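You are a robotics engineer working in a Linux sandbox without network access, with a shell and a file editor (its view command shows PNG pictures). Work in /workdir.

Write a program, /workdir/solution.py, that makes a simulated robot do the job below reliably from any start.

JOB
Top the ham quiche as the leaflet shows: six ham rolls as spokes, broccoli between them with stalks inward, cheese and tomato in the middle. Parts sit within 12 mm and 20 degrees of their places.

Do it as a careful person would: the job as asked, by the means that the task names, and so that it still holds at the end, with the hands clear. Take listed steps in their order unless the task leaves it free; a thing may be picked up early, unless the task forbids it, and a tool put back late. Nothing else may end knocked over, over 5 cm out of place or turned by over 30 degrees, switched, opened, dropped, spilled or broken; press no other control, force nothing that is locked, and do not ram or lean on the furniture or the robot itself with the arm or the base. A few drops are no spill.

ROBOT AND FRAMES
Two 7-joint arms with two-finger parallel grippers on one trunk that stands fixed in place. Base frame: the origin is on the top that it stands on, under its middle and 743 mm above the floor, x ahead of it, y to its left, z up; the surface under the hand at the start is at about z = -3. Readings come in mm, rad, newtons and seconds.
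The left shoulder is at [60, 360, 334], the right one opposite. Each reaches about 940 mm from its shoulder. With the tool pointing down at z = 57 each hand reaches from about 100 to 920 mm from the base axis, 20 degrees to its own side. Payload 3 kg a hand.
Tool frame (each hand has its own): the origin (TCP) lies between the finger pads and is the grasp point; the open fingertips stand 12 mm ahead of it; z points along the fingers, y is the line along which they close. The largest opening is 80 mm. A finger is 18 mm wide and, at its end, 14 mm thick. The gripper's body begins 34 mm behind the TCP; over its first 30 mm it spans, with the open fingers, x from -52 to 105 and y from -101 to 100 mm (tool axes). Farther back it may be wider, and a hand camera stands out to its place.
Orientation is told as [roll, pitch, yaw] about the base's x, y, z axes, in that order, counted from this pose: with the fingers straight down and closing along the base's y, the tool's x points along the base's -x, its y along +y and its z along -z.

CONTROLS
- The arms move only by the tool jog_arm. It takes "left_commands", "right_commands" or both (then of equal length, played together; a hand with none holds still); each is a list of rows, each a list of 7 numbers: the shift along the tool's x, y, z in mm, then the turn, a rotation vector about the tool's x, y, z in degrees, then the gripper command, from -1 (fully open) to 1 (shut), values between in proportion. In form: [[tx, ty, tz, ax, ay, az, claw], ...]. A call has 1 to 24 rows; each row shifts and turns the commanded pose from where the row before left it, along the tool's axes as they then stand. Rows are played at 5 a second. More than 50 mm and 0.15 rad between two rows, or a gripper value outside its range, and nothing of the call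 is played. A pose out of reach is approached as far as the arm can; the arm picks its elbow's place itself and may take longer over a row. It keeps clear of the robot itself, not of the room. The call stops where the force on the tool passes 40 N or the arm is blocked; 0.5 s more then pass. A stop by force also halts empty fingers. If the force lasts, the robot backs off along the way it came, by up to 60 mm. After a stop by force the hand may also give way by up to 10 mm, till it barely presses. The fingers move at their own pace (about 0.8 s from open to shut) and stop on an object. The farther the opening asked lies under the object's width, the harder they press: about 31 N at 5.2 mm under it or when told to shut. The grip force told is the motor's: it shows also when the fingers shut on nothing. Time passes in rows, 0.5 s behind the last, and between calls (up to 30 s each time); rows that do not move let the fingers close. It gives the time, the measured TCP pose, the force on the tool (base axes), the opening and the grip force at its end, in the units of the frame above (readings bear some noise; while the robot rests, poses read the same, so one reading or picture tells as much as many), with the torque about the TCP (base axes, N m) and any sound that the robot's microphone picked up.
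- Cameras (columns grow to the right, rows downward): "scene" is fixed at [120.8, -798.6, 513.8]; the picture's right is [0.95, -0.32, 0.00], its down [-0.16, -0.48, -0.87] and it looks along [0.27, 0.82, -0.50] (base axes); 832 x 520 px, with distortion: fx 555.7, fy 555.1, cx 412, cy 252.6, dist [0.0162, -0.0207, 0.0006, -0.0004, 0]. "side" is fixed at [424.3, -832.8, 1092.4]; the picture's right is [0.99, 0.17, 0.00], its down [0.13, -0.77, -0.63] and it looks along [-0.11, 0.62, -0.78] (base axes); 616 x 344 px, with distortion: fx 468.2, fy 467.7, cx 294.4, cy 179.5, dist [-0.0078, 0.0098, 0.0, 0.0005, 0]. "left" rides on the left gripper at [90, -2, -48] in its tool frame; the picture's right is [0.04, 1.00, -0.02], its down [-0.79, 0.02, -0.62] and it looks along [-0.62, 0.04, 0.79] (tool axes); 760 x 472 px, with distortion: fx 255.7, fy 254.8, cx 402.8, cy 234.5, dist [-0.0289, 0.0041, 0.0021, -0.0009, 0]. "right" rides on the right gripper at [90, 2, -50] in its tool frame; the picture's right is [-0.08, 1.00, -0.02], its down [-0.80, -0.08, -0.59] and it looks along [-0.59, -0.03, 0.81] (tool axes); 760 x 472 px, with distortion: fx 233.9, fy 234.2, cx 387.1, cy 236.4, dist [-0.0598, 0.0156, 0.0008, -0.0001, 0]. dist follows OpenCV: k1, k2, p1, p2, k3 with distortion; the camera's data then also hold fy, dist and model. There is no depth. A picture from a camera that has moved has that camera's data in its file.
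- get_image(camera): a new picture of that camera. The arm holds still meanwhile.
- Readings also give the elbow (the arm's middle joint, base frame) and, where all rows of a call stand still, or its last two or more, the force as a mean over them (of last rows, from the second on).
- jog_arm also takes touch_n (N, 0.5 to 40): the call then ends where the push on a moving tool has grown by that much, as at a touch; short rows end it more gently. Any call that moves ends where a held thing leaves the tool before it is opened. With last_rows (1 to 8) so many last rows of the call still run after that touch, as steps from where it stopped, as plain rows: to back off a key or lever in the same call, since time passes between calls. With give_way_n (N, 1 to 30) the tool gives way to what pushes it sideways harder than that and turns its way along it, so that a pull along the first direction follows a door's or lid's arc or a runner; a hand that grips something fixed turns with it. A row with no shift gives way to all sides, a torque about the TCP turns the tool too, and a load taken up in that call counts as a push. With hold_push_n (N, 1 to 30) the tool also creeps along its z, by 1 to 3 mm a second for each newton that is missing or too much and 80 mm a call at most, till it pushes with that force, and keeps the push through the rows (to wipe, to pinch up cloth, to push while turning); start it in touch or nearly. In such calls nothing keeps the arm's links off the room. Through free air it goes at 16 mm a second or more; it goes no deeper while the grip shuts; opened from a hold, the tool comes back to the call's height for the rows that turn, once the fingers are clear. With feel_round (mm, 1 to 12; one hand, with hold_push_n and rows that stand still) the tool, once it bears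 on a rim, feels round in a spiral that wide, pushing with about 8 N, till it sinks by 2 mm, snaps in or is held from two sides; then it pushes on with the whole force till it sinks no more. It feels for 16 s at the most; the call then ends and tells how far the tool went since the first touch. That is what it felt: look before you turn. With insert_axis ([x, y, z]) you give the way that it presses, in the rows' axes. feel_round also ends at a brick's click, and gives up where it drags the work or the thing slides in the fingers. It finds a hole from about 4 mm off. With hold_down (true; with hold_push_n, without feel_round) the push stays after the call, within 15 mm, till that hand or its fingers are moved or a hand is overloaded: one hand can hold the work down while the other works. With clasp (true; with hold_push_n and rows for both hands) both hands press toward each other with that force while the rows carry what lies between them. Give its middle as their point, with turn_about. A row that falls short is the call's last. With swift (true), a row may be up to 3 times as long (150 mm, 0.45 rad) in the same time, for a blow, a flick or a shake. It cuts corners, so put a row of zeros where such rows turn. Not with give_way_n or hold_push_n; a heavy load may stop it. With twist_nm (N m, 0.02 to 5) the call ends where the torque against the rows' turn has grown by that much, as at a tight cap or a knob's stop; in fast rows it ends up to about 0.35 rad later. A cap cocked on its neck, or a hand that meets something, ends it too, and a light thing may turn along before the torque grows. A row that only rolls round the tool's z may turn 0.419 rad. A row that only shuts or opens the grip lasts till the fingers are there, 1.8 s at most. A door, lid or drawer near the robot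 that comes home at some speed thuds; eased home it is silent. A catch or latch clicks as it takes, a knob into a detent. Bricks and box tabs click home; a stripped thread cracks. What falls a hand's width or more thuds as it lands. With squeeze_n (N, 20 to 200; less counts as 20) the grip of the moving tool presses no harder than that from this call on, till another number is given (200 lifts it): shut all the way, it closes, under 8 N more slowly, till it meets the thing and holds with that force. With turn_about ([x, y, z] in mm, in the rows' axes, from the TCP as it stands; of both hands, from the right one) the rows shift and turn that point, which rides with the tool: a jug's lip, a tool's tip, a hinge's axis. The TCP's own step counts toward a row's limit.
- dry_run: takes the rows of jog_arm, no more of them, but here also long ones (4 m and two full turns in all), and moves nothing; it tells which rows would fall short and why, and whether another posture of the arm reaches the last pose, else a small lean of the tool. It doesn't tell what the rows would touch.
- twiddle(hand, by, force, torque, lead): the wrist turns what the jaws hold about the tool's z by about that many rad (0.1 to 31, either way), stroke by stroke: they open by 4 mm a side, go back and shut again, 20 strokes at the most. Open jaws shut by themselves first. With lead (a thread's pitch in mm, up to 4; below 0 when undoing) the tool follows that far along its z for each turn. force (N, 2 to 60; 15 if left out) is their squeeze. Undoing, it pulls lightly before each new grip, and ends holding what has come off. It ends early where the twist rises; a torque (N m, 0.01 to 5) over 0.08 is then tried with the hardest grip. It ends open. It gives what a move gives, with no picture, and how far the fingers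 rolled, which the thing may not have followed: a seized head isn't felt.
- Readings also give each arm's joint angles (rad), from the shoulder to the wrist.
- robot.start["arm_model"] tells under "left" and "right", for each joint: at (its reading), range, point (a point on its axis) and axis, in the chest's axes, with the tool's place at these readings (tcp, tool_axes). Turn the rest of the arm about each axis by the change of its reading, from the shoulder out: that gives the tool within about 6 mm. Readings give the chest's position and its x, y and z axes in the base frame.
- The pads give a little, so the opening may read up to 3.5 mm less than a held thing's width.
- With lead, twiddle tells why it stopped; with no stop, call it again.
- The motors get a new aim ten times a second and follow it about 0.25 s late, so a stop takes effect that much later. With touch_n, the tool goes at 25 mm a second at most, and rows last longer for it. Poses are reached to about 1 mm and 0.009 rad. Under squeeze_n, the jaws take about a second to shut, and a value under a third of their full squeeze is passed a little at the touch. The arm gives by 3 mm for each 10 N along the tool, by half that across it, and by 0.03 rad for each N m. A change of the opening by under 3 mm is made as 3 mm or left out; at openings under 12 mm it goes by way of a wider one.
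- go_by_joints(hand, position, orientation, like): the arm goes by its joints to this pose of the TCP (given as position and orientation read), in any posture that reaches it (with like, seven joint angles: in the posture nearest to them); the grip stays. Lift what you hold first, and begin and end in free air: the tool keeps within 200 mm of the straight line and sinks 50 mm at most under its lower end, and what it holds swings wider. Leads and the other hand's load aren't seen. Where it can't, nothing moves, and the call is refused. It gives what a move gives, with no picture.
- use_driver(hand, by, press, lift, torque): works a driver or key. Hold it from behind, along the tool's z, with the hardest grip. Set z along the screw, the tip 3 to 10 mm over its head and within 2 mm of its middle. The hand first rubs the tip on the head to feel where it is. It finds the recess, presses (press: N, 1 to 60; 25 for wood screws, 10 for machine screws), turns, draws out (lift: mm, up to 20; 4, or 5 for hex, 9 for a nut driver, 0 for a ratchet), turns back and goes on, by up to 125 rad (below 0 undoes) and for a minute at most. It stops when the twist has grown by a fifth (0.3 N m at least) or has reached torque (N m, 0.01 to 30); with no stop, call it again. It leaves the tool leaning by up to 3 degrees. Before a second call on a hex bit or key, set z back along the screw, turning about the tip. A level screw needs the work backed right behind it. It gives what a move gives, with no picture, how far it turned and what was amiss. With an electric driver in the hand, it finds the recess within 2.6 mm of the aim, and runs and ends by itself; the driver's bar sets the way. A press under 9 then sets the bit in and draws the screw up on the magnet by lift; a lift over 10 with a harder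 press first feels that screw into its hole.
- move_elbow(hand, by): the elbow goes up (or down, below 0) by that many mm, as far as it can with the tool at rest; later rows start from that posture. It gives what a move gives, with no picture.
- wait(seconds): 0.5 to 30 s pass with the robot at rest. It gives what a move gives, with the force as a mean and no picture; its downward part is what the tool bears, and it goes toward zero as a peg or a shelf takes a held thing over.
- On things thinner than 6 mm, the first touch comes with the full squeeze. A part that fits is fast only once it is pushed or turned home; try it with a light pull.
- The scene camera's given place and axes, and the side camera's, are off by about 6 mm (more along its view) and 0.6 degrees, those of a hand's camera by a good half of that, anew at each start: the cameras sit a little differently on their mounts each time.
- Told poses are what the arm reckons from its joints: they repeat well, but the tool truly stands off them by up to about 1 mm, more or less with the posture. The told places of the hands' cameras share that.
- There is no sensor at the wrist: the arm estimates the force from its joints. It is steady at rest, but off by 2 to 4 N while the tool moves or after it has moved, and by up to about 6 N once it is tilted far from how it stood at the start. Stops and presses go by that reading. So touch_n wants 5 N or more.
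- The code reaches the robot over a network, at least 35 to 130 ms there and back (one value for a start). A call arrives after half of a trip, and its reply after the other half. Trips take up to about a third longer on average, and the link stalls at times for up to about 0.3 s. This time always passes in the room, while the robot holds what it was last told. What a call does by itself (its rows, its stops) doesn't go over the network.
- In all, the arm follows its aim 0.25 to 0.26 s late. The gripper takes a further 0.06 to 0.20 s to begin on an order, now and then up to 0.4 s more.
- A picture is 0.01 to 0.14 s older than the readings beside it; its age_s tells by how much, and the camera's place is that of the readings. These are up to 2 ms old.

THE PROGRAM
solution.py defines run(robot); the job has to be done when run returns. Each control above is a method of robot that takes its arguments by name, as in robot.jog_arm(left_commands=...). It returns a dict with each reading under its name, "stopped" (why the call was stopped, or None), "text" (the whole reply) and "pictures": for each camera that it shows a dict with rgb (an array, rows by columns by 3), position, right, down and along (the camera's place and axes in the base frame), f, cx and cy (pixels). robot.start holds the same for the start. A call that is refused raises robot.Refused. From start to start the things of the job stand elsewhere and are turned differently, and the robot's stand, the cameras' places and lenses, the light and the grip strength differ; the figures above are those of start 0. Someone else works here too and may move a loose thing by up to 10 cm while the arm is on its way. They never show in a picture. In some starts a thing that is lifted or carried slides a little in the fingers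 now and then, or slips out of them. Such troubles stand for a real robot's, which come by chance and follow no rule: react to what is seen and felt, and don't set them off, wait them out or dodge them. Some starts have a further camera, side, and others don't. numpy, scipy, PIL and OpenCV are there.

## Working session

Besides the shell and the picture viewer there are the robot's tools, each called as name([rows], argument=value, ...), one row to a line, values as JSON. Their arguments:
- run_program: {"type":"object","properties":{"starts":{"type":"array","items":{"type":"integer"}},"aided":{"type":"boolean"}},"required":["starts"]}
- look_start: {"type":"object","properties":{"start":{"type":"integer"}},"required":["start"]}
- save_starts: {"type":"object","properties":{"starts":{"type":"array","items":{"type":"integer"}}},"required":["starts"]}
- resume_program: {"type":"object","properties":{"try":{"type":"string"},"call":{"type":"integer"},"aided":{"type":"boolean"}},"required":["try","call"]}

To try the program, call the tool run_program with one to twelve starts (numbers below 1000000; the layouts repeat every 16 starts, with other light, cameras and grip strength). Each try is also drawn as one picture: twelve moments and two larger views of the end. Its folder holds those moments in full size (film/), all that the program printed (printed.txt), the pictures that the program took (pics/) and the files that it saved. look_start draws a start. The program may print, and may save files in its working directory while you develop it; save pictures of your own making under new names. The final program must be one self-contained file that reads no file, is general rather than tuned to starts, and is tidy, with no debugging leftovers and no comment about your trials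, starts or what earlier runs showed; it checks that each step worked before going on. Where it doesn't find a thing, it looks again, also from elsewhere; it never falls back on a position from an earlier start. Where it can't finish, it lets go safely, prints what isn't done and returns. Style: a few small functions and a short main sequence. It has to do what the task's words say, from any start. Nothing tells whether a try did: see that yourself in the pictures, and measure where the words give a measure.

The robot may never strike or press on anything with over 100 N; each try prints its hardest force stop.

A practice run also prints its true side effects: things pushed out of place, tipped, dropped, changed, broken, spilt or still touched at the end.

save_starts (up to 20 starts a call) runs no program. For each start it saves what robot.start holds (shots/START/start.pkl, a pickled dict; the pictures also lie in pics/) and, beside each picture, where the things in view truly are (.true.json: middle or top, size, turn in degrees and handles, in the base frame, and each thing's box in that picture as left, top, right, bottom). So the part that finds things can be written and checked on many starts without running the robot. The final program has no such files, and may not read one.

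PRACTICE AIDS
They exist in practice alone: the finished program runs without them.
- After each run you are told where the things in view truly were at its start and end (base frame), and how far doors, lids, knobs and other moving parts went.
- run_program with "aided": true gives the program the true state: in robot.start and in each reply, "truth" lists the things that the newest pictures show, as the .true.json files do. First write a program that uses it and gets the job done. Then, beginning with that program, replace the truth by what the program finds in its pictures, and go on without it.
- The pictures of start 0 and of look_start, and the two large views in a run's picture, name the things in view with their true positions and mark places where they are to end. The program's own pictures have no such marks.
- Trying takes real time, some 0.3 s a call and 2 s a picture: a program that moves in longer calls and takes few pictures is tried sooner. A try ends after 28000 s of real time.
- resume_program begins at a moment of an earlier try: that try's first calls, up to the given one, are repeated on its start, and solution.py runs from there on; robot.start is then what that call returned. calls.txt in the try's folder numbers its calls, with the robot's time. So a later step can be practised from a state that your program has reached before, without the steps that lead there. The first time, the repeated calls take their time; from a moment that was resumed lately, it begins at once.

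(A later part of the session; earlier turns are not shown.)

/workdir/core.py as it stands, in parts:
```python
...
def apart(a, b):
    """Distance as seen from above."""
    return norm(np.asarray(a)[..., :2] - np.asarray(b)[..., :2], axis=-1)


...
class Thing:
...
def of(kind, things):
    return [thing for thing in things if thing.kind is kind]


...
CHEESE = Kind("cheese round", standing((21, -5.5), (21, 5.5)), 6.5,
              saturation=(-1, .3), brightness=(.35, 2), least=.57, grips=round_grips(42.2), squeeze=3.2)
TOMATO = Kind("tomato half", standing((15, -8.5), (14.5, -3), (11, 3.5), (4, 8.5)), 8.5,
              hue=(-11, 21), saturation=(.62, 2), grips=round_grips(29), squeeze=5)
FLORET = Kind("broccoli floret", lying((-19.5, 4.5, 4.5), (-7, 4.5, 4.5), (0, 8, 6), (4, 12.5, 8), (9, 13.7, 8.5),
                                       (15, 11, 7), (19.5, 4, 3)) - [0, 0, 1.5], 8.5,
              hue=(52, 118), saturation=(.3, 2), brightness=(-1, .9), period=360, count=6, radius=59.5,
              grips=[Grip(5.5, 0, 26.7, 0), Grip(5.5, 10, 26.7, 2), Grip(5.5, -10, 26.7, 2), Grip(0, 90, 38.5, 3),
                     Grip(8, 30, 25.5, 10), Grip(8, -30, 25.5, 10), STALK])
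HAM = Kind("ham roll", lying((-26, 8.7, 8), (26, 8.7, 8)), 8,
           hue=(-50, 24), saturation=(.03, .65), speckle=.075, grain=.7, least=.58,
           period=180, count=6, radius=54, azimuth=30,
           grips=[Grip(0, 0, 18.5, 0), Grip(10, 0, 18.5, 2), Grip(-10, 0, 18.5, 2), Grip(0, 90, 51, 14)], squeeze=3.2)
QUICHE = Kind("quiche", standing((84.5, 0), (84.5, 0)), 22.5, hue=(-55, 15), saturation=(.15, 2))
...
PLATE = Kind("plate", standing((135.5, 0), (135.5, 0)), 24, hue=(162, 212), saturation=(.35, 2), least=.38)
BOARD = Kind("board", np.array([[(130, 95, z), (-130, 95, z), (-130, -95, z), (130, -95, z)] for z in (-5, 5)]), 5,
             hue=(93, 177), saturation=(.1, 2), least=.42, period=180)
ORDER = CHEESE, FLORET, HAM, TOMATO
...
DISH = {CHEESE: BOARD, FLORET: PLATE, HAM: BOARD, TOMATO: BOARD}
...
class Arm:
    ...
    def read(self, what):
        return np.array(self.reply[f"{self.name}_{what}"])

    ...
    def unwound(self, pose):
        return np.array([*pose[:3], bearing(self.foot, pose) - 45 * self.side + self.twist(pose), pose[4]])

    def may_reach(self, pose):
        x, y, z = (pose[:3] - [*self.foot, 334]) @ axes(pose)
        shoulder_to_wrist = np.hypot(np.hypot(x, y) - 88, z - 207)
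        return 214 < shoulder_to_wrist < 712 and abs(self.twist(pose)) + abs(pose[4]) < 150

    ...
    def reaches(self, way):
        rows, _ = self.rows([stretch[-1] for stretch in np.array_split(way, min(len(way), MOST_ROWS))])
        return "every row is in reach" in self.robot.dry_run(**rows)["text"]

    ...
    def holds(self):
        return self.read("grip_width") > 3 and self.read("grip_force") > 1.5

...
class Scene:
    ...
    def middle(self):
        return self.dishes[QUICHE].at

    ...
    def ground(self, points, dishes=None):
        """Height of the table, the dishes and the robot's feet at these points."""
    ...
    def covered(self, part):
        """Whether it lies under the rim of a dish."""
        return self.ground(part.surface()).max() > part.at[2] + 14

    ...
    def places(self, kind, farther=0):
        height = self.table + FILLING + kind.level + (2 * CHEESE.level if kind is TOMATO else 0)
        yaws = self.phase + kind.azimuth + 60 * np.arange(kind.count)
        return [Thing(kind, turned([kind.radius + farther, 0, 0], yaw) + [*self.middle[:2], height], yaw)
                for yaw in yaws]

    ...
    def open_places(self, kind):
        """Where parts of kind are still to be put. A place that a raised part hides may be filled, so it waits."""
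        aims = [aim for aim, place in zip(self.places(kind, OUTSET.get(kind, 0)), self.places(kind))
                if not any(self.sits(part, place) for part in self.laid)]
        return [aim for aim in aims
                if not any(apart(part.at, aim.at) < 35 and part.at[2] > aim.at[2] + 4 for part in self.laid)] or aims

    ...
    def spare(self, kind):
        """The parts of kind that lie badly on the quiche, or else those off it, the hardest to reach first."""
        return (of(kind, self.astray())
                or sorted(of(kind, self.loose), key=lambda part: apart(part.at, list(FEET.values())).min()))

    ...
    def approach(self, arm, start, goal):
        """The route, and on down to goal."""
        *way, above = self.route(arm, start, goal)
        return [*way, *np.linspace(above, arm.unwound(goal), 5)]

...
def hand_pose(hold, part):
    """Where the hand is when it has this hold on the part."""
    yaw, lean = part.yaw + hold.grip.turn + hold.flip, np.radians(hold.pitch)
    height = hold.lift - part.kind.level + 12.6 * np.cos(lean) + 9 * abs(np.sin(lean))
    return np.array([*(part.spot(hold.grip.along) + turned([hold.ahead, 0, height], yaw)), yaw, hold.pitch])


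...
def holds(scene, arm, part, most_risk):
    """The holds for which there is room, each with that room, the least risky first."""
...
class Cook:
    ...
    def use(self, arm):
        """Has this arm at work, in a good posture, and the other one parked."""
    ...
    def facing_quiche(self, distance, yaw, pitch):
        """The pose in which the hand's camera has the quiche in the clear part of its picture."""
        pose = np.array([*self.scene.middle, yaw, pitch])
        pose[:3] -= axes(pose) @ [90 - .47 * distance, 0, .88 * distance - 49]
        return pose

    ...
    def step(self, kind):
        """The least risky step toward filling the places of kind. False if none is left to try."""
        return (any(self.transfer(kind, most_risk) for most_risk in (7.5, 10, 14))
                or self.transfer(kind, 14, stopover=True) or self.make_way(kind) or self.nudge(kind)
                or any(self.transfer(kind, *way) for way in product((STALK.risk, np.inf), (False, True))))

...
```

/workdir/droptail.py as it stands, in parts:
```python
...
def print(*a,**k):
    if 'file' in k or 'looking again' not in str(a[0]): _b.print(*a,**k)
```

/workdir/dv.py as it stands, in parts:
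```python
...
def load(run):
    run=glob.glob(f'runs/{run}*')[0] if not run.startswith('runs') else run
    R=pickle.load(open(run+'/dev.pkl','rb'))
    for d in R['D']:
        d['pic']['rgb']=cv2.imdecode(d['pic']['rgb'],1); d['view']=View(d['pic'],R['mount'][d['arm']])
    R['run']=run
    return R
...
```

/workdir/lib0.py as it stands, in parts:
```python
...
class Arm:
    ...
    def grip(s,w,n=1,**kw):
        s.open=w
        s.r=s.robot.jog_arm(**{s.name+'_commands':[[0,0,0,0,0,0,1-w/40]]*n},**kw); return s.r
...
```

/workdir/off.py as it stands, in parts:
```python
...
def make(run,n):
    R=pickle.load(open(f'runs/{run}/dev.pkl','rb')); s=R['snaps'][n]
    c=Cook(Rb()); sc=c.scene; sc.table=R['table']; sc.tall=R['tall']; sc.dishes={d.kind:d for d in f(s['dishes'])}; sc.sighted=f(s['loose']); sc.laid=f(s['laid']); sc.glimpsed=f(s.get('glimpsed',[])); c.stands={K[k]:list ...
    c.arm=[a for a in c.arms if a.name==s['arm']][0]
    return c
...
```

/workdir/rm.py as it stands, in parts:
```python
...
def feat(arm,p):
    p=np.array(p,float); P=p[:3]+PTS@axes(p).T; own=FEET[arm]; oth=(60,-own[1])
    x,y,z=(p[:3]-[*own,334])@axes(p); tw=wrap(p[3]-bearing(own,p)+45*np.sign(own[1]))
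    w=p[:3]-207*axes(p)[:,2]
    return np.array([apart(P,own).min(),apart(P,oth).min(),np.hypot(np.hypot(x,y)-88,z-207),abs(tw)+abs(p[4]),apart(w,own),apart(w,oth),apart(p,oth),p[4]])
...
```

```bash
cd /workdir && sed -n 760,1070p core.py
```

```text
def nudges(scene, arm, part):
    """The hand's first and last poses that draw a hemmed-in floret aside, with the fingers astride its stalk."""
    def crown_room(shift):
        moved = replace(part, at=part.at + shift)
        return min(room_for(Hold(part.kind.grips[0], 0, 0, 2.5, 0), moved, obstacles), 12)

    obstacles = scene.obstacles(part.at, part)
    astride = [hand_pose(hold, part) for hold, _ in holds(scene, arm, part, np.inf) if hold.grip is STALK]
    shifts = sorted(turned(np.outer([20, -20, 30, -30, 40, -40], [0, 1, 0]), part.yaw), key=crown_room, reverse=True)
    for shift, start in product(shifts, astride[:8]):
        way = np.linspace(start, start + np.r_[shift, 0, 0], 5)
        if crown_room(shift) > max(crown_room(0), 2) + 4 and all(room(pose, 9, obstacles) > 1 for pose in way):
            yield start, way[-1]


# ---------------------------------------------------------------- the job

# x, y toward the arm's own side, pitch
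SURVEY = ((340, 280, 8), (340, 480, 8), (230, 560, 28), (260, 450, 30),
          (260, 240, 30), (250, 120, 34), (270, -30, 28), (340, 70, 8))


class Cook:
    def __init__(self, robot):
        self.arms = [Arm(robot, name) for name in FEET]
        self.arm = None     # the one at work; the other is parked
        self.scene = Scene()
        self.stale = []     # the arms whose sides need a new survey
        self.stands = {}    # where a dish stood before each push

    def way_to(self, goal):
        return self.scene.route(self.arm, self.arm.pose, goal)

    def untwist(self):
        """Takes the hand home, or as near as it gets, and puts the elbow on top there."""
        for _ in range(3):
            with suppress(OutOfReach):
                self.arm.move(*self.way_to(self.arm.home))
                break
        self.arm.straighten(self.arm.home + [0, 0, 90, 0, 0])

    def travel(self, goal):
        if not self.arm.reaches(self.arm.steps(self.way_to(goal))):
            self.untwist()
        self.arm.move(*self.way_to(goal))

    def use(self, arm):
        """Has this arm at work, in a good posture, and the other one parked."""
        if self.arm and abs(self.arm.read("joint angles")[2]) > .6:
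            self.untwist()
        if self.arm and arm is not self.arm:
            self.travel(self.arm.ready)
            self.arm.move(self.arm.parked)
        if arm and arm is not self.arm:
            arm.straighten(arm.ready)
        self.arm = arm

    def arm_beside(self, point):
        return min(self.arms, key=lambda arm: apart(point, arm.foot))

    def nearest_arms(self, point):
        return sorted(self.arms, key=lambda arm: apart(point, arm.foot) - 150 * (arm is self.arm))

    def facing_quiche(self, distance, yaw, pitch):
        """The pose in which the hand's camera has the quiche in the clear part of its picture."""
        pose = np.array([*self.scene.middle, yaw, pitch])
        pose[:3] -= axes(pose) @ [90 - .47 * distance, 0, .88 * distance - 49]
        return pose

    def survey_pictures(self):
        """Pictures of this arm's side of the table, and from beyond the dishes that stand there."""
        arm, scene = self.arm, self.scene
        arm.opening = 80
        pictures = arm.tour([x, y * arm.side, 320, 0, pitch] for x, y, pitch in SURVEY)
        scene.find_dishes(arm.views(pictures), arm.side)
        dishes = sorted((dish.at for dish in scene.dishes.values() if dish.at[1] * arm.side > 0),
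                        key=lambda at: abs(at[1]))
        return pictures + arm.tour([x + 80, y + aside * arm.side, 320, 0, 0]
                                   for x, y, _ in dishes for aside in (-70, 70))

    def calibrate_camera(self, pictures):
        """Adds pictures of the quiche and of what stands behind it. Returns the points that all of them show."""
        arm = self.arm
        behind = [[330, self.scene.middle[1] + y * arm.side, 330, 0, -25] for y in (-120, -20, 80)]
        about = [self.facing_quiche(distance, -yaw * arm.side, pitch)
                 for distance, yaw, pitch in ((230, -50, 0), (200, 100, 0), (260, 170, 5), (210, 0, 27))]
        arm.mount, points = calibrate(pictures + arm.tour(behind + about))
        return points

    def set_up(self):
        """Calibrates both hands' cameras and finds the table's height, the dishes, the parts and the leaflet."""
        scene, pictures, clouds = self.scene, {}, {}
        for arm in self.arms:
            arm.move([*arm.pose[:2], 400, 0, 0])
        for arm in self.arms:
            arm.move(arm.ready, arm.parked)
        for arm in 2 * self.arms:
            if arm not in clouds:
                self.use(arm)
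                pictures[arm] = self.survey_pictures()
                if QUICHE in scene.dishes:
                    clouds[arm] = self.calibrate_camera(pictures[arm])
        if len(clouds) < 2:
            raise Trouble("no quiche in sight")
        scene.take_heights(list(clouds.values()))
        for arm in self.arms:
            scene.take_stock(arm.views(pictures[arm]), arm.side)

    def survey(self, arm):
        self.use(arm)
        self.travel(arm.ready)
        self.scene.take_stock(arm.views(self.survey_pictures()), arm.side)

    def inspect(self):
        arm, pose = self.arm, self.facing_quiche(210, 0, 27)
        if norm(arm.pose - arm.unwound(pose)) > 5:
            self.travel(pose)
            arm.set_jaws(80)
        view = arm.look()
        self.scene.find_laid(view)
        if self.scene.astray():
            sides = [self.facing_quiche(230, 0, 20) + [28, y, 0, 0, 0] for y in (-65, 65)]
            self.scene.take_levels([view, *arm.views(arm.tour(sides))])

    def rise(self):
        """Lifts the hand gently; where the robot itself is in the way, slantwise away from it."""
        arm = self.arm
        try:
            arm.move(self.scene.above(arm.pose), step=13)
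        except OutOfReach:
            away = turned([30, 0, 0], bearing(self.arm_beside(arm.pose).foot, arm.pose))
            arm.move(self.scene.above(arm.pose) + np.r_[away, 0, 0], step=13)

    def let_go(self, gap):
        if self.arm.holds():
            self.arm.set_jaws(self.arm.read("grip_width") + 1 + gap)
        self.rise()

    def confirm(self, part):
        """The loose part as it shows from close by."""
        fit = self.arm.look().refit(part)
        if fit.score < .62 * part.score or not fit.near(part, 7, 15 * len(self.arm.tried)):
            raise Trouble(f"the {part.kind.name} is not where it was")
        return replace(fit, at=(fit.at + part.at) / 2)

    def pick(self, move):
        """Takes hold of the part. A second try is less strict, as the part may lie tilted or on its edge."""
        arm, part, width = self.arm, move.part, move.hold.grip.width
        arm.opening = width + np.clip(move.pick_room, 5, 14)
        self.travel(hand_pose(move.hold, part))
        arm.lower(hand_pose(move.hold, part if part in self.scene.laid else self.confirm(part)), slack=2.5)
        arm.pinch(width, part.kind.squeeze)
        if not arm.holds() or abs(arm.read("grip_width") + 2 - width) > (4 if len(arm.tried) == 1 else 12):
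            raise Trouble(f"the fingers got no proper hold of the {part.kind.name}")

    def put(self, move):
        """Carries the held part over and lowers it; if that fails, sets it aside."""
        arm, scene, origin = self.arm, self.scene, self.arm.pose
        try:
            self.rise()
            self.travel(move.place)
            if apart(move.place, scene.middle) < 100:
                scene.check_quiche(arm.look())
            if not arm.holds():
                raise Trouble(f"the {move.part.kind.name} slipped out")
            arm.lower(move.place, slack=9)
        except Trouble:
            if arm.holds():
                self.set_aside(move, origin)
            raise

    def set_aside(self, move, origin):
        """Lowers the held part onto a free spot of its dish, or else to where it came from."""
        arm, scene = self.arm, self.scene
        ends = set_downs(scene, arm, move.hold, scene.sites(stopovers(scene, self.arms, move.part), move.part))
        rest = next((pose for pose, _ in ends[:10] if arm.reaches(scene.approach(arm, arm.pose, pose))), origin)
        self.stale = [self.arm_beside(rest)]
        self.travel(rest)
        arm.lower(rest, slack=30)

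    def plan(self, arm, part, targets, most_risk):
        """A Move of the part to one of the targets that this arm, put to work, can make; or None."""
        scene, out_of_reach = self.scene, set()
        options = holds(scene, arm, part, most_risk)
        sites = scene.sites(targets, part) if options else []
        for hold, pick_room in options:
            pick, posture = hand_pose(hold, part), (hold.grip.turn, hold.flip, hold.pitch, hold.ahead > 0)
            if posture not in out_of_reach and (ends := set_downs(scene, arm, hold, sites)[:10]):
                self.use(arm)
                way = scene.approach(arm, arm.pose, pick)
                for place, place_room in ends if arm.reaches(way) else ():
                    if arm.reaches(way + scene.approach(arm, pick, place)):
                        return Move(part, hold, pick_room, place, place_room)
                out_of_reach.add(posture)
        return None

    def find_move(self, kind, most_risk, stopover):
        for part in self.scene.spare(kind):
            targets = stopovers(self.scene, self.arms, part) if stopover else self.scene.open_places(kind)
            for arm in self.nearest_arms(part.at):
                if not self.scene.covered(part) and (move := self.plan(arm, part, targets, most_risk)):
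                    return move
        return None

    def transfer(self, kind, most_risk, stopover=False):
        """Moves a spare part of kind to an open place, or to a stopover on its dish. False if no arm can."""
        if not (move := self.find_move(kind, most_risk, stopover)):
            return False
        self.arm.tried.append(move.hold)
        self.stale = [self.arm_beside(move.part.at)]
        try:
            self.pick(move)
            self.scene.sighted = [part for part in self.scene.sighted if part is not move.part]
            self.put(move)
        finally:
            self.let_go(np.clip(move.place_room, 4, 10))
        self.arm.tried = []
        self.stale = [self.arm_beside(move.place)] if apart(move.place, self.scene.middle) > 100 else []
        return True

    def stroke(self, arm, thing, start, end, opening):
        """Pushes the thing along with the fingertips. False if the arm cannot get there."""
        self.use(arm)
        if not arm.reaches([*self.scene.approach(arm, arm.pose, start), end]):
            return False
        self.stale, arm.opening = [self.arm_beside(thing.at)], opening
        self.travel(start)
        arm.lower(start, slack=1.5)
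        arm.move(end, step=4, touch_n=12)
        arm.move(end + .1 * (start - end))
        return True

    def slide(self, dish, goals):
        """Pushes the dish to the first of the goals that an arm can get it to. False if there is none."""
        return any(self.stroke(arm, dish, *ends, opening=24) for goal, arm in product(goals, self.nearest_arms(dish.at))
                   for ends in pushes(self.scene, arm, dish, goal))

    def nudge(self, kind):
        parts = [part for part in self.scene.spare(kind) if STALK in kind.grips and not self.scene.covered(part)]
        return any(self.stroke(arm, part, *ends, opening=15) for part in parts for arm in self.nearest_arms(part.at)
                   for ends in nudges(self.scene, arm, part))

    def make_way(self, kind):
        """Slides a dish away from a part that it hides or keeps the hand from."""
        if not (dish := self.scene.dishes.get(DISH[kind])):
            return False
        self.stands.setdefault(dish.kind, []).append(dish.at)
        return self.slide(dish, self.scene.slide_goals(dish, kind, self.stands[dish.kind]))

    def put_back(self, kind, stand):
        """Pushes a dish that was slid far back to where it stood."""
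        for _ in range(4):
            dish = self.scene.dishes[kind]
            if apart(dish.at, stand) < LEEWAY + 2:
                return
            self.slide(dish, stand + turned([[0, 0, 0], [25, 0, 0]], bearing(stand, dish.at)))
            self.survey(self.arm_beside(stand))
        raise Trouble(f"the {kind.name} could not be pushed back")

    def step(self, kind):
        """The least risky step toward filling the places of kind. False if none is left to try."""
        return (any(self.transfer(kind, most_risk) for most_risk in (7.5, 10, 14))
                or self.transfer(kind, 14, stopover=True) or self.make_way(kind) or self.nudge(kind)
                or any(self.transfer(kind, *way) for way in product((STALK.risk, np.inf), (False, True))))

    def complete(self, kind):
        """Fills the places of kind. After trouble, or with nothing left to try, it looks things over anew."""
        stuck = False
        for _ in range(3 * kind.count + 7):
            try:
                while self.stale:
                    self.survey(self.stale.pop(0))
                self.inspect()
                if not self.scene.open_places(kind):
                    return True
                if self.step(kind):
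                    stuck = False
                elif stuck:
                    break
                else:
                    stuck, self.stale = True, self.nearest_arms(self.arm.foot)
            except (Trouble, self.arm.robot.Refused) as trouble:
                print(f"{kind.name}: {trouble}; looking again")
                self.stale = self.stale or [self.arm_beside(self.scene.middle)]
        return not self.scene.open_places(kind)


def top_quiche(cook):
    try:
        cook.set_up()
        # The second round puts right what was nudged in the first.
        unfinished = next((kind for kind in 2 * ORDER if not cook.complete(kind)), None)
        for kind, stands in cook.stands.items():
            cook.put_back(kind, stands[0])
        if unfinished:
            raise Trouble(f"a {unfinished.name} could not be put in its place, and the later steps were left out")
    finally:
        cook.use(None)


def run(robot):
    try:
        top_quiche(Cook(robot))
        print("The quiche is topped.")
    except (Trouble, robot.Refused) as trouble:
        print(f"Not done: {trouble}")
```

```bash
cd /workdir && cat core.py devtail.py > solution.py && ls runs | tail -60 | tr '\n' ' ' && python3 -c "
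import pickle
L=pickle.load(open('layouts.pkl','rb')); print(list(L)); 
for t in L[4]: print(str(t)[:200])
"
```

```text
043_start216 044_start216 045_start209 045_start211 045_start213 045_start214 045_start216 045_start218 046_start208 046_start210 046_start211 046_start214 046_start217 047_start217 048_start220 048_start221 048_start222 048_start223 048_start225 048_start227 048_start228 048_start229 048_start231 048_start232 048_start234 048_start235 049_start231 050_start231 051_start222 052_start240 052_start242 052_start244 052_start245 052_start246 052_start247 052_start248 052_start249 052_start250 052_start253 052_start254 052_start263 053_start249 054_start245 055_start245 056_start249 057_start249 058_start249 059_start257 059_start259 059_start260 059_start261 059_start264 059_start265 059_start266 059_start267 059_start268 059_start270 059_start271 059_start282 060_start259 [0, 1, 2, 3, 4, 5, 6, 7, 100, 101, 87, 88, 89, 90, 91, 92, 93, 94, 95, 96]
{'name': 'ham quiche', 'centre': [321.0, -19.0, 18.0], 'size': [234.0, 234.0, 47.0], 'yaw': -103.0, 'tilt': 0, 'foot_top_z': [-5.0, 42.0]}
{'name': 'broccoli floret', 'centre': [287.0, 344.0, 7.0], 'size': [39.0, 28.0, 17.0], 'yaw': 105.0, 'tilt': 0, 'foot_top_z': [-1.0, 16.0]}
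{'name': 'broccoli floret', 'centre': [190.0, 360.0, 3.0], 'size': [39.0, 28.0, 17.0], 'yaw': -58.0, 'tilt': 0, 'foot_top_z': [-5.0, 12.0]}
{'name': 'broccoli floret', 'centre': [277.0, 241.0, 7.0], 'size': [39.0, 28.0, 17.0], 'yaw': 138.0, 'tilt': 0, 'foot_top_z': [-1.0, 16.0]}
{'name': 'broccoli floret', 'centre': [381.0, 483.0, 3.0], 'size': [39.0, 28.0, 17.0], 'yaw': -64.0, 'tilt': 0, 'foot_top_z': [-5.0, 12.0]}
{'name': 'broccoli floret', 'centre': [352.0, 305.0, 7.0], 'size': [39.0, 28.0, 17.0], 'yaw': -28.0, 'tilt': 0, 'foot_top_z': [-1.0, 16.0]}
{'name': 'broccoli floret', 'centre': [330.0, 246.0, 7.0], 'size': [39.0, 28.0, 17.0], 'yaw': 135.0, 'tilt': 0, 'foot_top_z': [-1.0, 16.0]}
{'name': 'ham roll', 'centre': [291.0, -187.0, 13.0], 'size': [52.0, 19.0, 16.0], 'yaw': 157.0, 'tilt': 0, 'foot_top_z': [5.0, 20.0]}
{'name': 'ham roll', 'centre': [298.0, -242.0, 13.0], 'size': [52.0, 19.0, 16.0], 'yaw': 3.0, 'tilt': 0, 'foot_top_z': [5.0, 20.0]}
{'name': 'ham roll', 'centre': [284.0, -297.0, 13.0], 'size': [52.0, 19.0, 16.0], 'yaw': -162.0, 'tilt': 0, 'foot_top_z': [5.0, 20.0]}
{'name': 'ham roll', 'centre': [369.0, -183.0, 13.0], 'size': [52.0, 19.0, 16.0], 'yaw': -53.0, 'tilt': 0, 'foot_top_z': [5.0, 20.0]}
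{'name': 'ham roll', 'centre': [388.0, -231.0, 13.0], 'size': [52.0, 19.0, 16.0], 'yaw': 16.0, 'tilt': 0, 'foot_top_z': [5.0, 20.0]}
{'name': 'ham roll', 'centre': [380.0, -297.0, 13.0], 'size': [52.0, 19.0, 16.0], 'yaw': -123.0, 'tilt': 0, 'foot_top_z': [5.0, 20.0]}
{'name': 'goat cheese round', 'centre': [311.0, -432.0, 6.0], 'size': [42.0, 42.0, 13.0], 'yaw': -46.0, 'tilt': 16, 'foot_top_z': [-8.0, 21.0]}
{'name': 'cherry tomato half', 'centre': [231.0, -306.0, 8.0], 'size': [30.0, 29.0, 17.0], 'yaw': 146.0, 'tilt': 25, 'foot_top_z': [-8.0, 25.0]}
{'name': 'quiche leaflet', 'centre': [599.0, 88.0, 127.0], 'size': [420.0, 193.0, 265.0], 'yaw': -87.0, 'tilt': 0, 'foot_top_z': [-5.0, 260.0]}
{'name': 'ham board', 'centre': [336.0, -281.0, 0.0], 'size': [260.0, 190.0, 10.0], 'yaw': -84.0, 'tilt': 0, 'foot_top_z': [-5.0, 5.0]}
{'name': 'floret plate', 'centre': [312.0, 291.0, 7.0], 'size': [271.0, 271.0, 25.0], 'yaw': -84.0, 'tilt': 0, 'foot_top_z': [-5.0, 20.0]}
{'name': 'small juice bottle', 'centre': [332.0, 690.0, 46.0], 'size': [44.0, 44.0, 103.0], 'yaw': 96.0, 'tilt': 0, 'foot_top_z': [-5.0, 98.0]}
```

```bash
cd /workdir && python3 -c "
import pickle
L=pickle.load(open('layouts.pkl','rb'))
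for a,b in ((4,100),(5,101),(7,87),(0,96)):
    print([ (t['centre'],t['yaw']) for t in L[a][:3]]); print([ (t['centre'],t['yaw']) for t in L[b][:3]])
"
cat > sim.py <<'EOF'
# offline whole-sequence planner simulation with noise: python3 sim.py seed [layouts]
import sys,glob,pickle,time,numpy as np
import off, core
from off import *
from rm import feat
seed=int(sys.argv[1]); rng=np.random.default_rng(seed)
L=pickle.load(open('layouts.pkl','rb')); LAY={k%16:v for k,v in L.items()}
N={'ham quiche':QUICHE,'broccoli floret':FLORET,'ham roll':HAM,'goat cheese round':CHEESE,'cherry tomato half':TOMATO,'ham board':BOARD,'floret plate':PLATE}
def reach(a,way):
    a.n+=1
    for p in way:
        if not a.may_reach(p): return False
        if p[2]>160: continue
        F=feat(a,p)
        if F[6]<152 or (F[1]<120 and F[6]<206) or F[5]<185 or F[0]<88 or (p[4]<0 and F[3]>=120): return False
    return True
Arm.reaches=reach
def sim(l):
    runs=[r for r in sorted(glob.glob('runs/0[45][1289]_start*')) if int(r.split('start')[1])%16==l and r[5:8] in('048','052','059')]
    run=runs[rng.integers(len(runs))][5:]; R=pickle.load(open(f'runs/{run}/dev.pkl','rb')); n=min(R['snaps'])
    c=make(run,n); sc=c.scene; sc.glimpsed=[]
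    true=[replace(p,at=p.at.copy()) for p in sc.loose]
    for t in LAY[l]:
        if N.get(t['name']) in ORDER and all(apart(p.at,t['centre'])>12 for p in true) and len(of(N[t['name']],true))<N[t['name']].count:
            k=N[t['name']]; true.append(Thing(k,np.array([*t['centre'][:2],sc.table+k.level]),t['yaw']+YAW0,.7))
    log=[]
    def resee():
        sc.sighted=[replace(p,at=p.at+np.r_[rng.normal(0,.9,2),0],yaw=p.yaw+(rng.normal(0,2) if p.kind.period>1 else 0)) for p in true]
    def which(p): return min(true,key=lambda q:apart(q.at,p.at))
    def put(c,m):
        p=which(m.part); yaw=m.place[3]-m.hold.grip.turn-m.hold.flip
        q=replace(p,at=np.zeros(3),yaw=yaw); q.at=m.place[:3]-hand_pose(m.hold,q)[:3]; true.remove(p)
        on=apart(q.at,sc.middle)<100; rest=(sc.places(p.kind)[0].at[2] if on else sc.ground(q.at)+p.kind.level); drop=q.at[2]-rest; q.at[2]=rest
        q.at[:2]+=rng.normal(0,1.3,2); q.yaw=q.yaw+rng.normal(0,3) if p.kind.period>1 else 0
        (sc.laid if on else true).append(q); c.arm.pose=m.place
        odd=m.hold.grip.risk>3 or m.hold.pitch>30 or drop>8 or not on
        log.append(p.kind.name[0]+('(%s%s r%d p%d d%.0f)'%(c.arm.name[0],'' if on else ' STOP',m.hold.grip.risk,m.hold.pitch,drop) if odd else ''))
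    Cook.put=put; Cook.pick=lambda c,m:None
    def stroke(c,arm,thing,start,end,opening):
        c.use(arm)
        if not arm.reaches([*sc.approach(arm,arm.pose,start),end]): return False
        d=(end-start)[:3]; c.stale=[arm]
        if thing.kind in ORDER: which(thing).at+=d; log.append('NUDGE')
        else:
            d=d*(1-14/norm(d))
            for p in true:
                if p.at[2]>sc.table+p.kind.level+2 and sc.ground(p.at,[thing])>sc.table: p.at=p.at+d
                elif DISH[p.kind] is thing.kind and p.at[2]<sc.table+p.kind.level+9: p.at[2]=sc.table+p.kind.level
            sc.dishes[thing.kind]=replace(thing,at=thing.at+d); log.append('SLIDE%s%.0f'%(thing.kind.name[0],norm(d)))
        return True
    Cook.stroke=stroke
    resee(); t=time.time(); ok=True
    for kind in ORDER:
        stuck=False
        for _ in range(3*kind.count+7):
            if c.stale: resee(); c.stale=[]
            c.arm.pose=c.arm.unwound(c.facing_quiche(210,0,27))
            if not sc.open_places(kind): break
            if c.step(kind): stuck=False
            elif stuck: break
            else: stuck=True; c.stale=[1]; log.append('STUCK')
        if sc.open_places(kind): ok=False; log.append(str([(p.at.round().tolist(),round(p.yaw)) for p in sc.spare(kind)])); break
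    print('L%d s%d'%(l,seed),run,'ok  ' if ok else 'FAIL','%.0fs'%(time.time()-t),*log,flush=True)
YAW0=0
for l in map(int,sys.argv[2:]) if sys.argv[2:] else range(16): sim(l)
EOF
cat rm.py | head -30; python3 - <<'EOF'
import pickle
L=pickle.load(open('/workdir/layouts.pkl','rb'))
R=pickle.load(open('/workdir/runs/059_start260/dev.pkl','rb')); s=R['snaps'][min(R['snaps'])]
print([(round(a[0]),round(a[1]),round(y)) for n,a,y,q in s['loose'] if n[0]=='b'])
EOF
```

```text
[([321.0, -19.0, 18.0], -103.0), ([287.0, 344.0, 7.0], 105.0), ([190.0, 360.0, 3.0], -58.0)]
[([321.0, -20.0, 18.0], -103.0), ([287.0, 344.0, 7.0], 105.0), ([277.0, 240.0, 7.0], 138.0)]
[([272.0, 147.0, 19.0], -123.0), ([313.0, 499.0, 8.0], -68.0), ([265.0, 434.0, 8.0], 45.0)]
[([272.0, 147.0, 19.0], -123.0), ([313.0, 499.0, 8.0], -68.0), ([265.0, 434.0, 8.0], 45.0)]
[([247.0, -143.0, 18.0], -67.0), ([129.0, 158.0, 7.0], -152.0), ([187.0, 85.0, 7.0], 83.0)]
[([247.0, -143.0, 18.0], -67.0), ([64.0, 212.0, 3.0], -93.0), ([129.0, 158.0, 7.0], -152.0)]
[([319.0, 38.0, 21.0], -94.0), ([218.0, 446.0, 6.0], -37.0), ([256.0, 342.0, 10.0], 97.0)]
[([319.0, 38.0, 21.0], -94.0), ([218.0, 446.0, 6.0], -37.0), ([256.0, 342.0, 10.0], 97.0)]
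import pickle,numpy as np
from core import *
PTS=np.array([[x,y,z] for x in(-30,30) for y in(-104,-50,0,50,104) for z in(-45,-100)]+[[108,y,z] for y in(-22,22) for z in(-34,-80)])
def feat(arm,p):
    p=np.array(p,float); P=p[:3]+PTS@axes(p).T; own=FEET[arm]; oth=(60,-own[1])
    x,y,z=(p[:3]-[*own,334])@axes(p); tw=wrap(p[3]-bearing(own,p)+45*np.sign(own[1]))
    w=p[:3]-207*axes(p)[:,2]
    return np.array([apart(P,own).min(),apart(P,oth).min(),np.hypot(np.hypot(x,y)-88,z-207),abs(tw)+abs(p[4]),apart(w,own),apart(w,oth),apart(p,oth),p[4]])
if __name__=='__main__':
    ok,bad=pickle.load(open('reach.pkl','rb'))
    X=np.array([feat(*o) for o in ok]+[feat(*b[:2]) for b in bad]); Y=np.r_[np.ones(len(ok)),np.zeros(len(bad))]
    def tree(X,Y,d,ind=''):
        g=lambda y:len(y)*y.mean()*(1-y.mean()) if len(y) else 0
        if d==0 or g(Y)<6: print(ind,'->',len(Y),'ok %.2f'%Y.mean()); return
        s,j,t=min((g(Y[X[:,j]<t])+g(Y[X[:,j]>=t]),j,t) for j in range(X.shape[1]) for t in np.unique(X[:,j].round()))
        print(ind,'f%d<%d'%(j,t)); m=X[:,j]<t; tree(X[m],Y[m],d-1,ind+'  '); tree(X[~m],Y[~m],d-1,ind+'  ')
    tree(X,Y,5)
[(352, 305, 332), (277, 240, 139), (382, 483, 297), (331, 245, 135), (287, 344, 104)]
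```

```bash
cd /workdir && sed -i 's/F=feat(a,p)/F=feat(a.name,p)/' sim.py && (OMP_NUM_THREADS=1 timeout 550 python3 sim.py 1 0 1 2 3 4 5 6 7 > s1.txt 2>&1 & OMP_NUM_THREADS=1 timeout 550 python3 sim.py 1 8 9 10 11 12 13 14 15 > s2.txt 2>&1; wait); cut -c1-330 s1.txt s2.txt | tail -30
```

```text
L0 s1 052_start240 ok   13s c b b b b(l r0 p48 d10) SLIDEp43 b(l STOP r3 p0 d1) b SLIDEp70 b(l STOP r3 p40 d1) b h(l r0 p0 d13) h(l r0 p0 d13) h(r r0 p10 d13) h(r r0 p0 d13) h(r r0 p0 d13) h(r r0 p0 d13) t(r r0 p53 d4)
L1 s1 048_start225 ok   14s c b b b b b(l r2 p0 d13) NUDGE b h(l r0 p0 d13) h(l r0 p0 d13) h(r r0 p0 d13) h(r r0 p0 d13) h(r r0 p0 d13) h(r r0 p53 d13) t
L2 s1 052_start242 ok   14s c b b b b b b(r STOP r3 p0 d1) b h(l r0 p0 d13) h(r r0 p20 d13) h(l r0 p0 d10) h(r r0 p0 d13) h(r r0 p0 d13) h(r r0 p0 d13) t
L3 s1 059_start259 ok   13s c b b b b b b h(l r0 p0 d13) h(r r0 p10 d13) h(r r0 p0 d13) h(r r0 p0 d13) h(r r0 p0 d13) h(r r0 p0 d13) t
L4 s1 052_start244 FAIL 18s c b b b b b SLIDEp43 SLIDEp24 STUCK [([190.0, 359.0, 3.0], -60)]
L5 s1 059_start261 ok   21s c(r r0 p53 d10) b b b b b(l STOP r3 p20 d1) b b(l STOP r3 p0 d1) b h(l r0 p0 d13) h(l r0 p0 d13) h(l r0 p0 d13) h(l r0 p20 d13) h(r r0 p0 d13) h(r r0 p10 d13) t
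L6 s1 052_start246 ok   11s c b b b b b b(l STOP r3 p40 d1) b h(l r0 p0 d13) h(r r0 p20 d13) h(r r0 p0 d13) h(r r0 p10 d13) h(l r0 p20 d13) h(r STOP r0 p48 d1) h(r r0 p20 d13) t(r r0 p48 d4)
L7 s1 052_start247 ok   13s c b b b b b SLIDEp43 b(l r2 p40 d7) h(l r0 p0 d13) h(l r0 p0 d13) h(r r0 p20 d13) h(l r0 p0 d13) h(l r0 p0 d13) h(r STOP r0 p0 d1) h(l r2 p-15 d13) t(r r0 p40 d4)
L8 s1 052_start248 ok   19s c b b b b(l r2 p48 d7) SLIDEp43 b(r STOP r3 p-15 d1) b SLIDEp29 b h(l r0 p0 d13) h(l r0 p0 d13) h(r r0 p0 d13) h(r r0 p0 d13) h(r r0 p0 d13) h(r r0 p0 d10) t
L9 s1 059_start265 ok   17s c b b b b b b(l STOP r3 p0 d1) b h(l r0 p0 d13) h(l r0 p0 d13) h(r r0 p0 d13) h(r r0 p0 d13) h(r r0 p0 d13) h(r STOP r14 p30 d1) h(r r0 p0 d13) t
L10 s1 059_start282 ok   22s c b b NUDGE b NUDGE b NUDGE b SLIDEp43 b h(l r0 p0 d13) h(l r0 p0 d13) h(r r0 p10 d13) h(r r0 p0 d10) h(r r0 p0 d13) h(r r0 p0 d13) t
L11 s1 048_start235 ok   23s c b b b b(l STOP r3 p0 d1) b b(l STOP r3 p48 d1) b b(l r10 p20 d15) h(r r2 p0 d13) h(r r0 p0 d13) h(r r0 p0 d13) h(r r0 p0 d13) h(r r0 p0 d10) h(r r0 p0 d13) t
L12 s1 048_start220 ok   20s c b b b b b(l STOP r3 p0 d1) b SLIDEp43 SLIDEp38 b(l r2 p40 d1) h(r r0 p0 d13) h(r r0 p0 d13) h(r r0 p0 d13) h(l r0 p0 d13) h(l r0 p0 d10) h(r r0 p30 d13) t(r r0 p40 d4)
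L13 s1 052_start253 ok   8s c b b b b b b(l STOP r2 p53 d4) b h(l r0 p0 d13) h(l r0 p0 d13) h(r r0 p-15 d13) h(r r0 p0 d13) h(r r0 p0 d13) h(l r0 p30 d13) t(r r0 p48 d4)
L14 s1 059_start270 ok   10s c b(l r0 p40 d1) b b b b b(l r10 p20 d15) h(r r0 p0 d13) h(r r0 p0 d13) h(r r0 p20 d10) h(l r0 p0 d13) h(r r0 p0 d13) h(r r2 p0 d13) t(r r0 p53 d4)
L15 s1 048_start223 ok   9s c b b b b b b(l STOP r3 p30 d1) b h(l r0 p0 d13) h(r r0 p0 d13) h(r r0 p0 d13) h(r r0 p0 d13) h(r r0 p0 d13) h(r r0 p0 d13) t
```

```bash
cd /workdir && cat > s4.py <<'EOF'
import sys; sys.argv=['sim.py','1']+['99']
src=open('sim.py').read().replace("for l in map(int,sys.argv[2:]) if sys.argv[2:] else range(16): sim(l)","").replace("    print('L%d s%d'","    globals()['C']=c\n    print('L%d s%d'")
exec(src); sim(4); c=C; sc=c.scene
print([s.round() for s in c.stands[PLATE]], sc.dishes[PLATE].at.round(), sc.middle.round())
p=sc.spare(FLORET)[0]; print(sc.covered(p))
for arm in c.arms:
    H=holds(sc,arm,p,np.inf); print(arm.name,len(H))
    for h,fr in H[:12]: print(h.grip[:2],h[1:],round(fr,1),feat(arm.name,hand_pose(h,p)).round())
import matplotlib; matplotlib.use('Agg')
EOF
python3 s4.py 2>&1 | cut -c1-250 | tail -32; for r in 041_start212 048_start228 052_start244; do grep -E "SLIDE|STROKE|MOVE.*b\[1[89]" runs/$r/log.txt | cut -c1-200; done
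```

```text
L4 s1 052_start244 FAIL 19s c b b b b b SLIDEp43 SLIDEp24 STUCK [([192.0, 359.0, 3.0], -61)]
[array([311., 291.,  19.]), array([351., 276.,  19.]), array([357., 252.,  19.]), array([357., 252.,  19.])] [357. 252.  19.] [321. -20.  17.]
False
left 1
(0, 90) (0, 48, np.float64(5.0), 3) 3.1 [ 83. 667. 248. 122. 279. 840. 733.  48.]
right 13
(0, 90) (180, -15, np.float64(2.5), 0) 9.5 [643.  99. 688. 100. 767. 181. 132. -15.]
(0, 90) (180, -15, np.float64(2.5), 3) 10.4 [640.  96. 686. 100. 765. 178. 130. -15.]
(0, 90) (180, -15, np.float64(2.5), -3) 8.9 [645. 102. 690. 100. 769. 184. 135. -15.]
(0, 90) (180, -15, np.float64(5.0), 3) 10.3 [640.  96. 686. 100. 765. 178. 130. -15.]
(0, 90) (180, -15, np.float64(2.5), -6) 8.7 [647. 105. 692. 100. 771. 186. 138. -15.]
(0, 90) (180, -15, np.float64(5.0), 0) 9.9 [643.  99. 688. 100. 767. 181. 132. -15.]
(5.5, 10) (180, -15, np.float64(2.5), -6) 2.2 [608.  79. 618.  21. 690. 180. 139. -15.]
(8, 30) (180, -15, np.float64(2.5), 0) 6.0 [609. 105. 634.  40. 709. 186. 136. -15.]
(8, 30) (180, -15, np.float64(2.5), -3) 6.1 [608. 108. 633.  41. 708. 189. 139. -15.]
(8, 30) (180, -15, np.float64(2.5), 3) 5.2 [610. 102. 635.  40. 710. 183. 134. -15.]
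(8, 30) (180, -15, np.float64(5.0), 3) 6.9 [610. 102. 634.  40. 710. 183. 134. -15.]
(8, 30) (180, -15, np.float64(2.5), -6) 6.8 [607. 111. 632.  41. 707. 191. 142. -15.]
Traceback (most recent call last):
  File "/workdir/s4.py", line 9, in <module>
    import matplotlib; matplotlib.use('Agg')
    ^^^^^^^^^^^^^^^^^
ModuleNotFoundError: No module named 'matplotlib'
  418 SLIDE call 252 p[311.6,290.8,18.4]0(0.68) 35 goals [[333.1, 253.5, 18.4]]
  493 SLIDE call 297 p[329.7,251.5,18.4]0(0.70) 1 goals [[341.6, 238.8, 18.4]]
  574 SLIDE call 349 p[342.1,240.6,18.4]0(0.70) 0 goals []
  583 MOVE call 357 left b[190.4,360.6,2.9]300(0.71) (0, 90) (0.0, 48.0, 5.0, 3.0) room 3.6 -> [312.0, 238.0, 20.0, 270.0, 48.0] room 7.8
  949 SLIDE call 558 p[342.2,240.4,18.4]0(0.70) 2 goals [[311.6, 290.8, 18.4]]
  414 SLIDE call 248 p[311.8,290.2,18.4]0(0.68) 39 goals [[342.2, 259.8, 18.4]]
  430 STROKE True left p[311.8,290.2,18.4]0(0.68) [366.0, 236.0, 21.0, -45.0, 0.0] [406.0, 196.0]
  490 SLIDE call 294 p[339.7,260.9,18.4]0(0.69) 1 goals [[341.8, 238.2, 18.4]]
  512 STROKE True left p[339.7,260.9,18.4]0(0.69) [347.0, 185.0, 21.0, -85.0, 0.0] [350.0, 149.0]
  576 SLIDE call 346 p[341.3,237.2,18.4]0(0.70) 0 goals []
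  585 MOVE call 354 left b[190.6,360.1,2.9]301(0.72) (0, 90) (0.0, 48.0, 5.0, 3.0) room 3.4 -> [311.0, 234.0, 20.0, 270.0, 48.0] room 7.8
 1031 SLIDE call 608 p[341.0,237.2,18.4]0(0.70) 2 goals [[311.8, 290.2, 18.4]]
 1060 STROKE True right p[341.0,237.2,18.4]0(0.70) [304.0, 304.0, 21.0, 119.0, 0.0] [268.0, 369.0]
  480 SLIDE call 316 p[310.8,290.4,18.8]0(0.67) 39 goals [[341.2, 260.0, 18.8]]
  508 STROKE True right p[310.8,290.4,18.8]0(0.67) [365.0, 237.0, 22.0, 135.0, 15.0] [405.0, 196.0]
  584 SLIDE call 378 p[339.7,261.5,18.8]0(0.70) 1 goals [[340.8, 238.4, 18.8]]
  606 STROKE True left p[339.7,261.5,18.8]0(0.70) [343.0, 186.0, 22.0, -87.0, 0.0] [345.0, 149.0]
  670 SLIDE call 435 p[342.5,240.9,18.8]0(0.70) 0 goals []
  680 MOVE call 444 left b[189.8,360.3,3.3]301(0.77) (0, 90) (0.0, 48.0, 5.0, 3.0) room 3.8 -> [312.0, 238.0, 20.0, 270.0, 48.0] room 7.8
 1054 SLIDE call 673 p[342.2,240.9,18.8]0(0.70) 2 goals [[310.8, 290.4, 18.8]]
 1088 STROKE True right p[342.2,240.9,18.8]0(0.70) [301.0, 305.0, 22.0, 122.0, 0.0] [263.0, 366.0]
```

```bash
cd /workdir && sed -i 's/F\[0\]<88/F[0]<81/' sim.py && (OMP_NUM_THREADS=1 nohup sh -c 'for s in 2 3 4 5 6 7 8 9 10 11; do python3 sim.py $s; done' > s3.txt 2>&1 &) ; echo started
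```

```text
started
```

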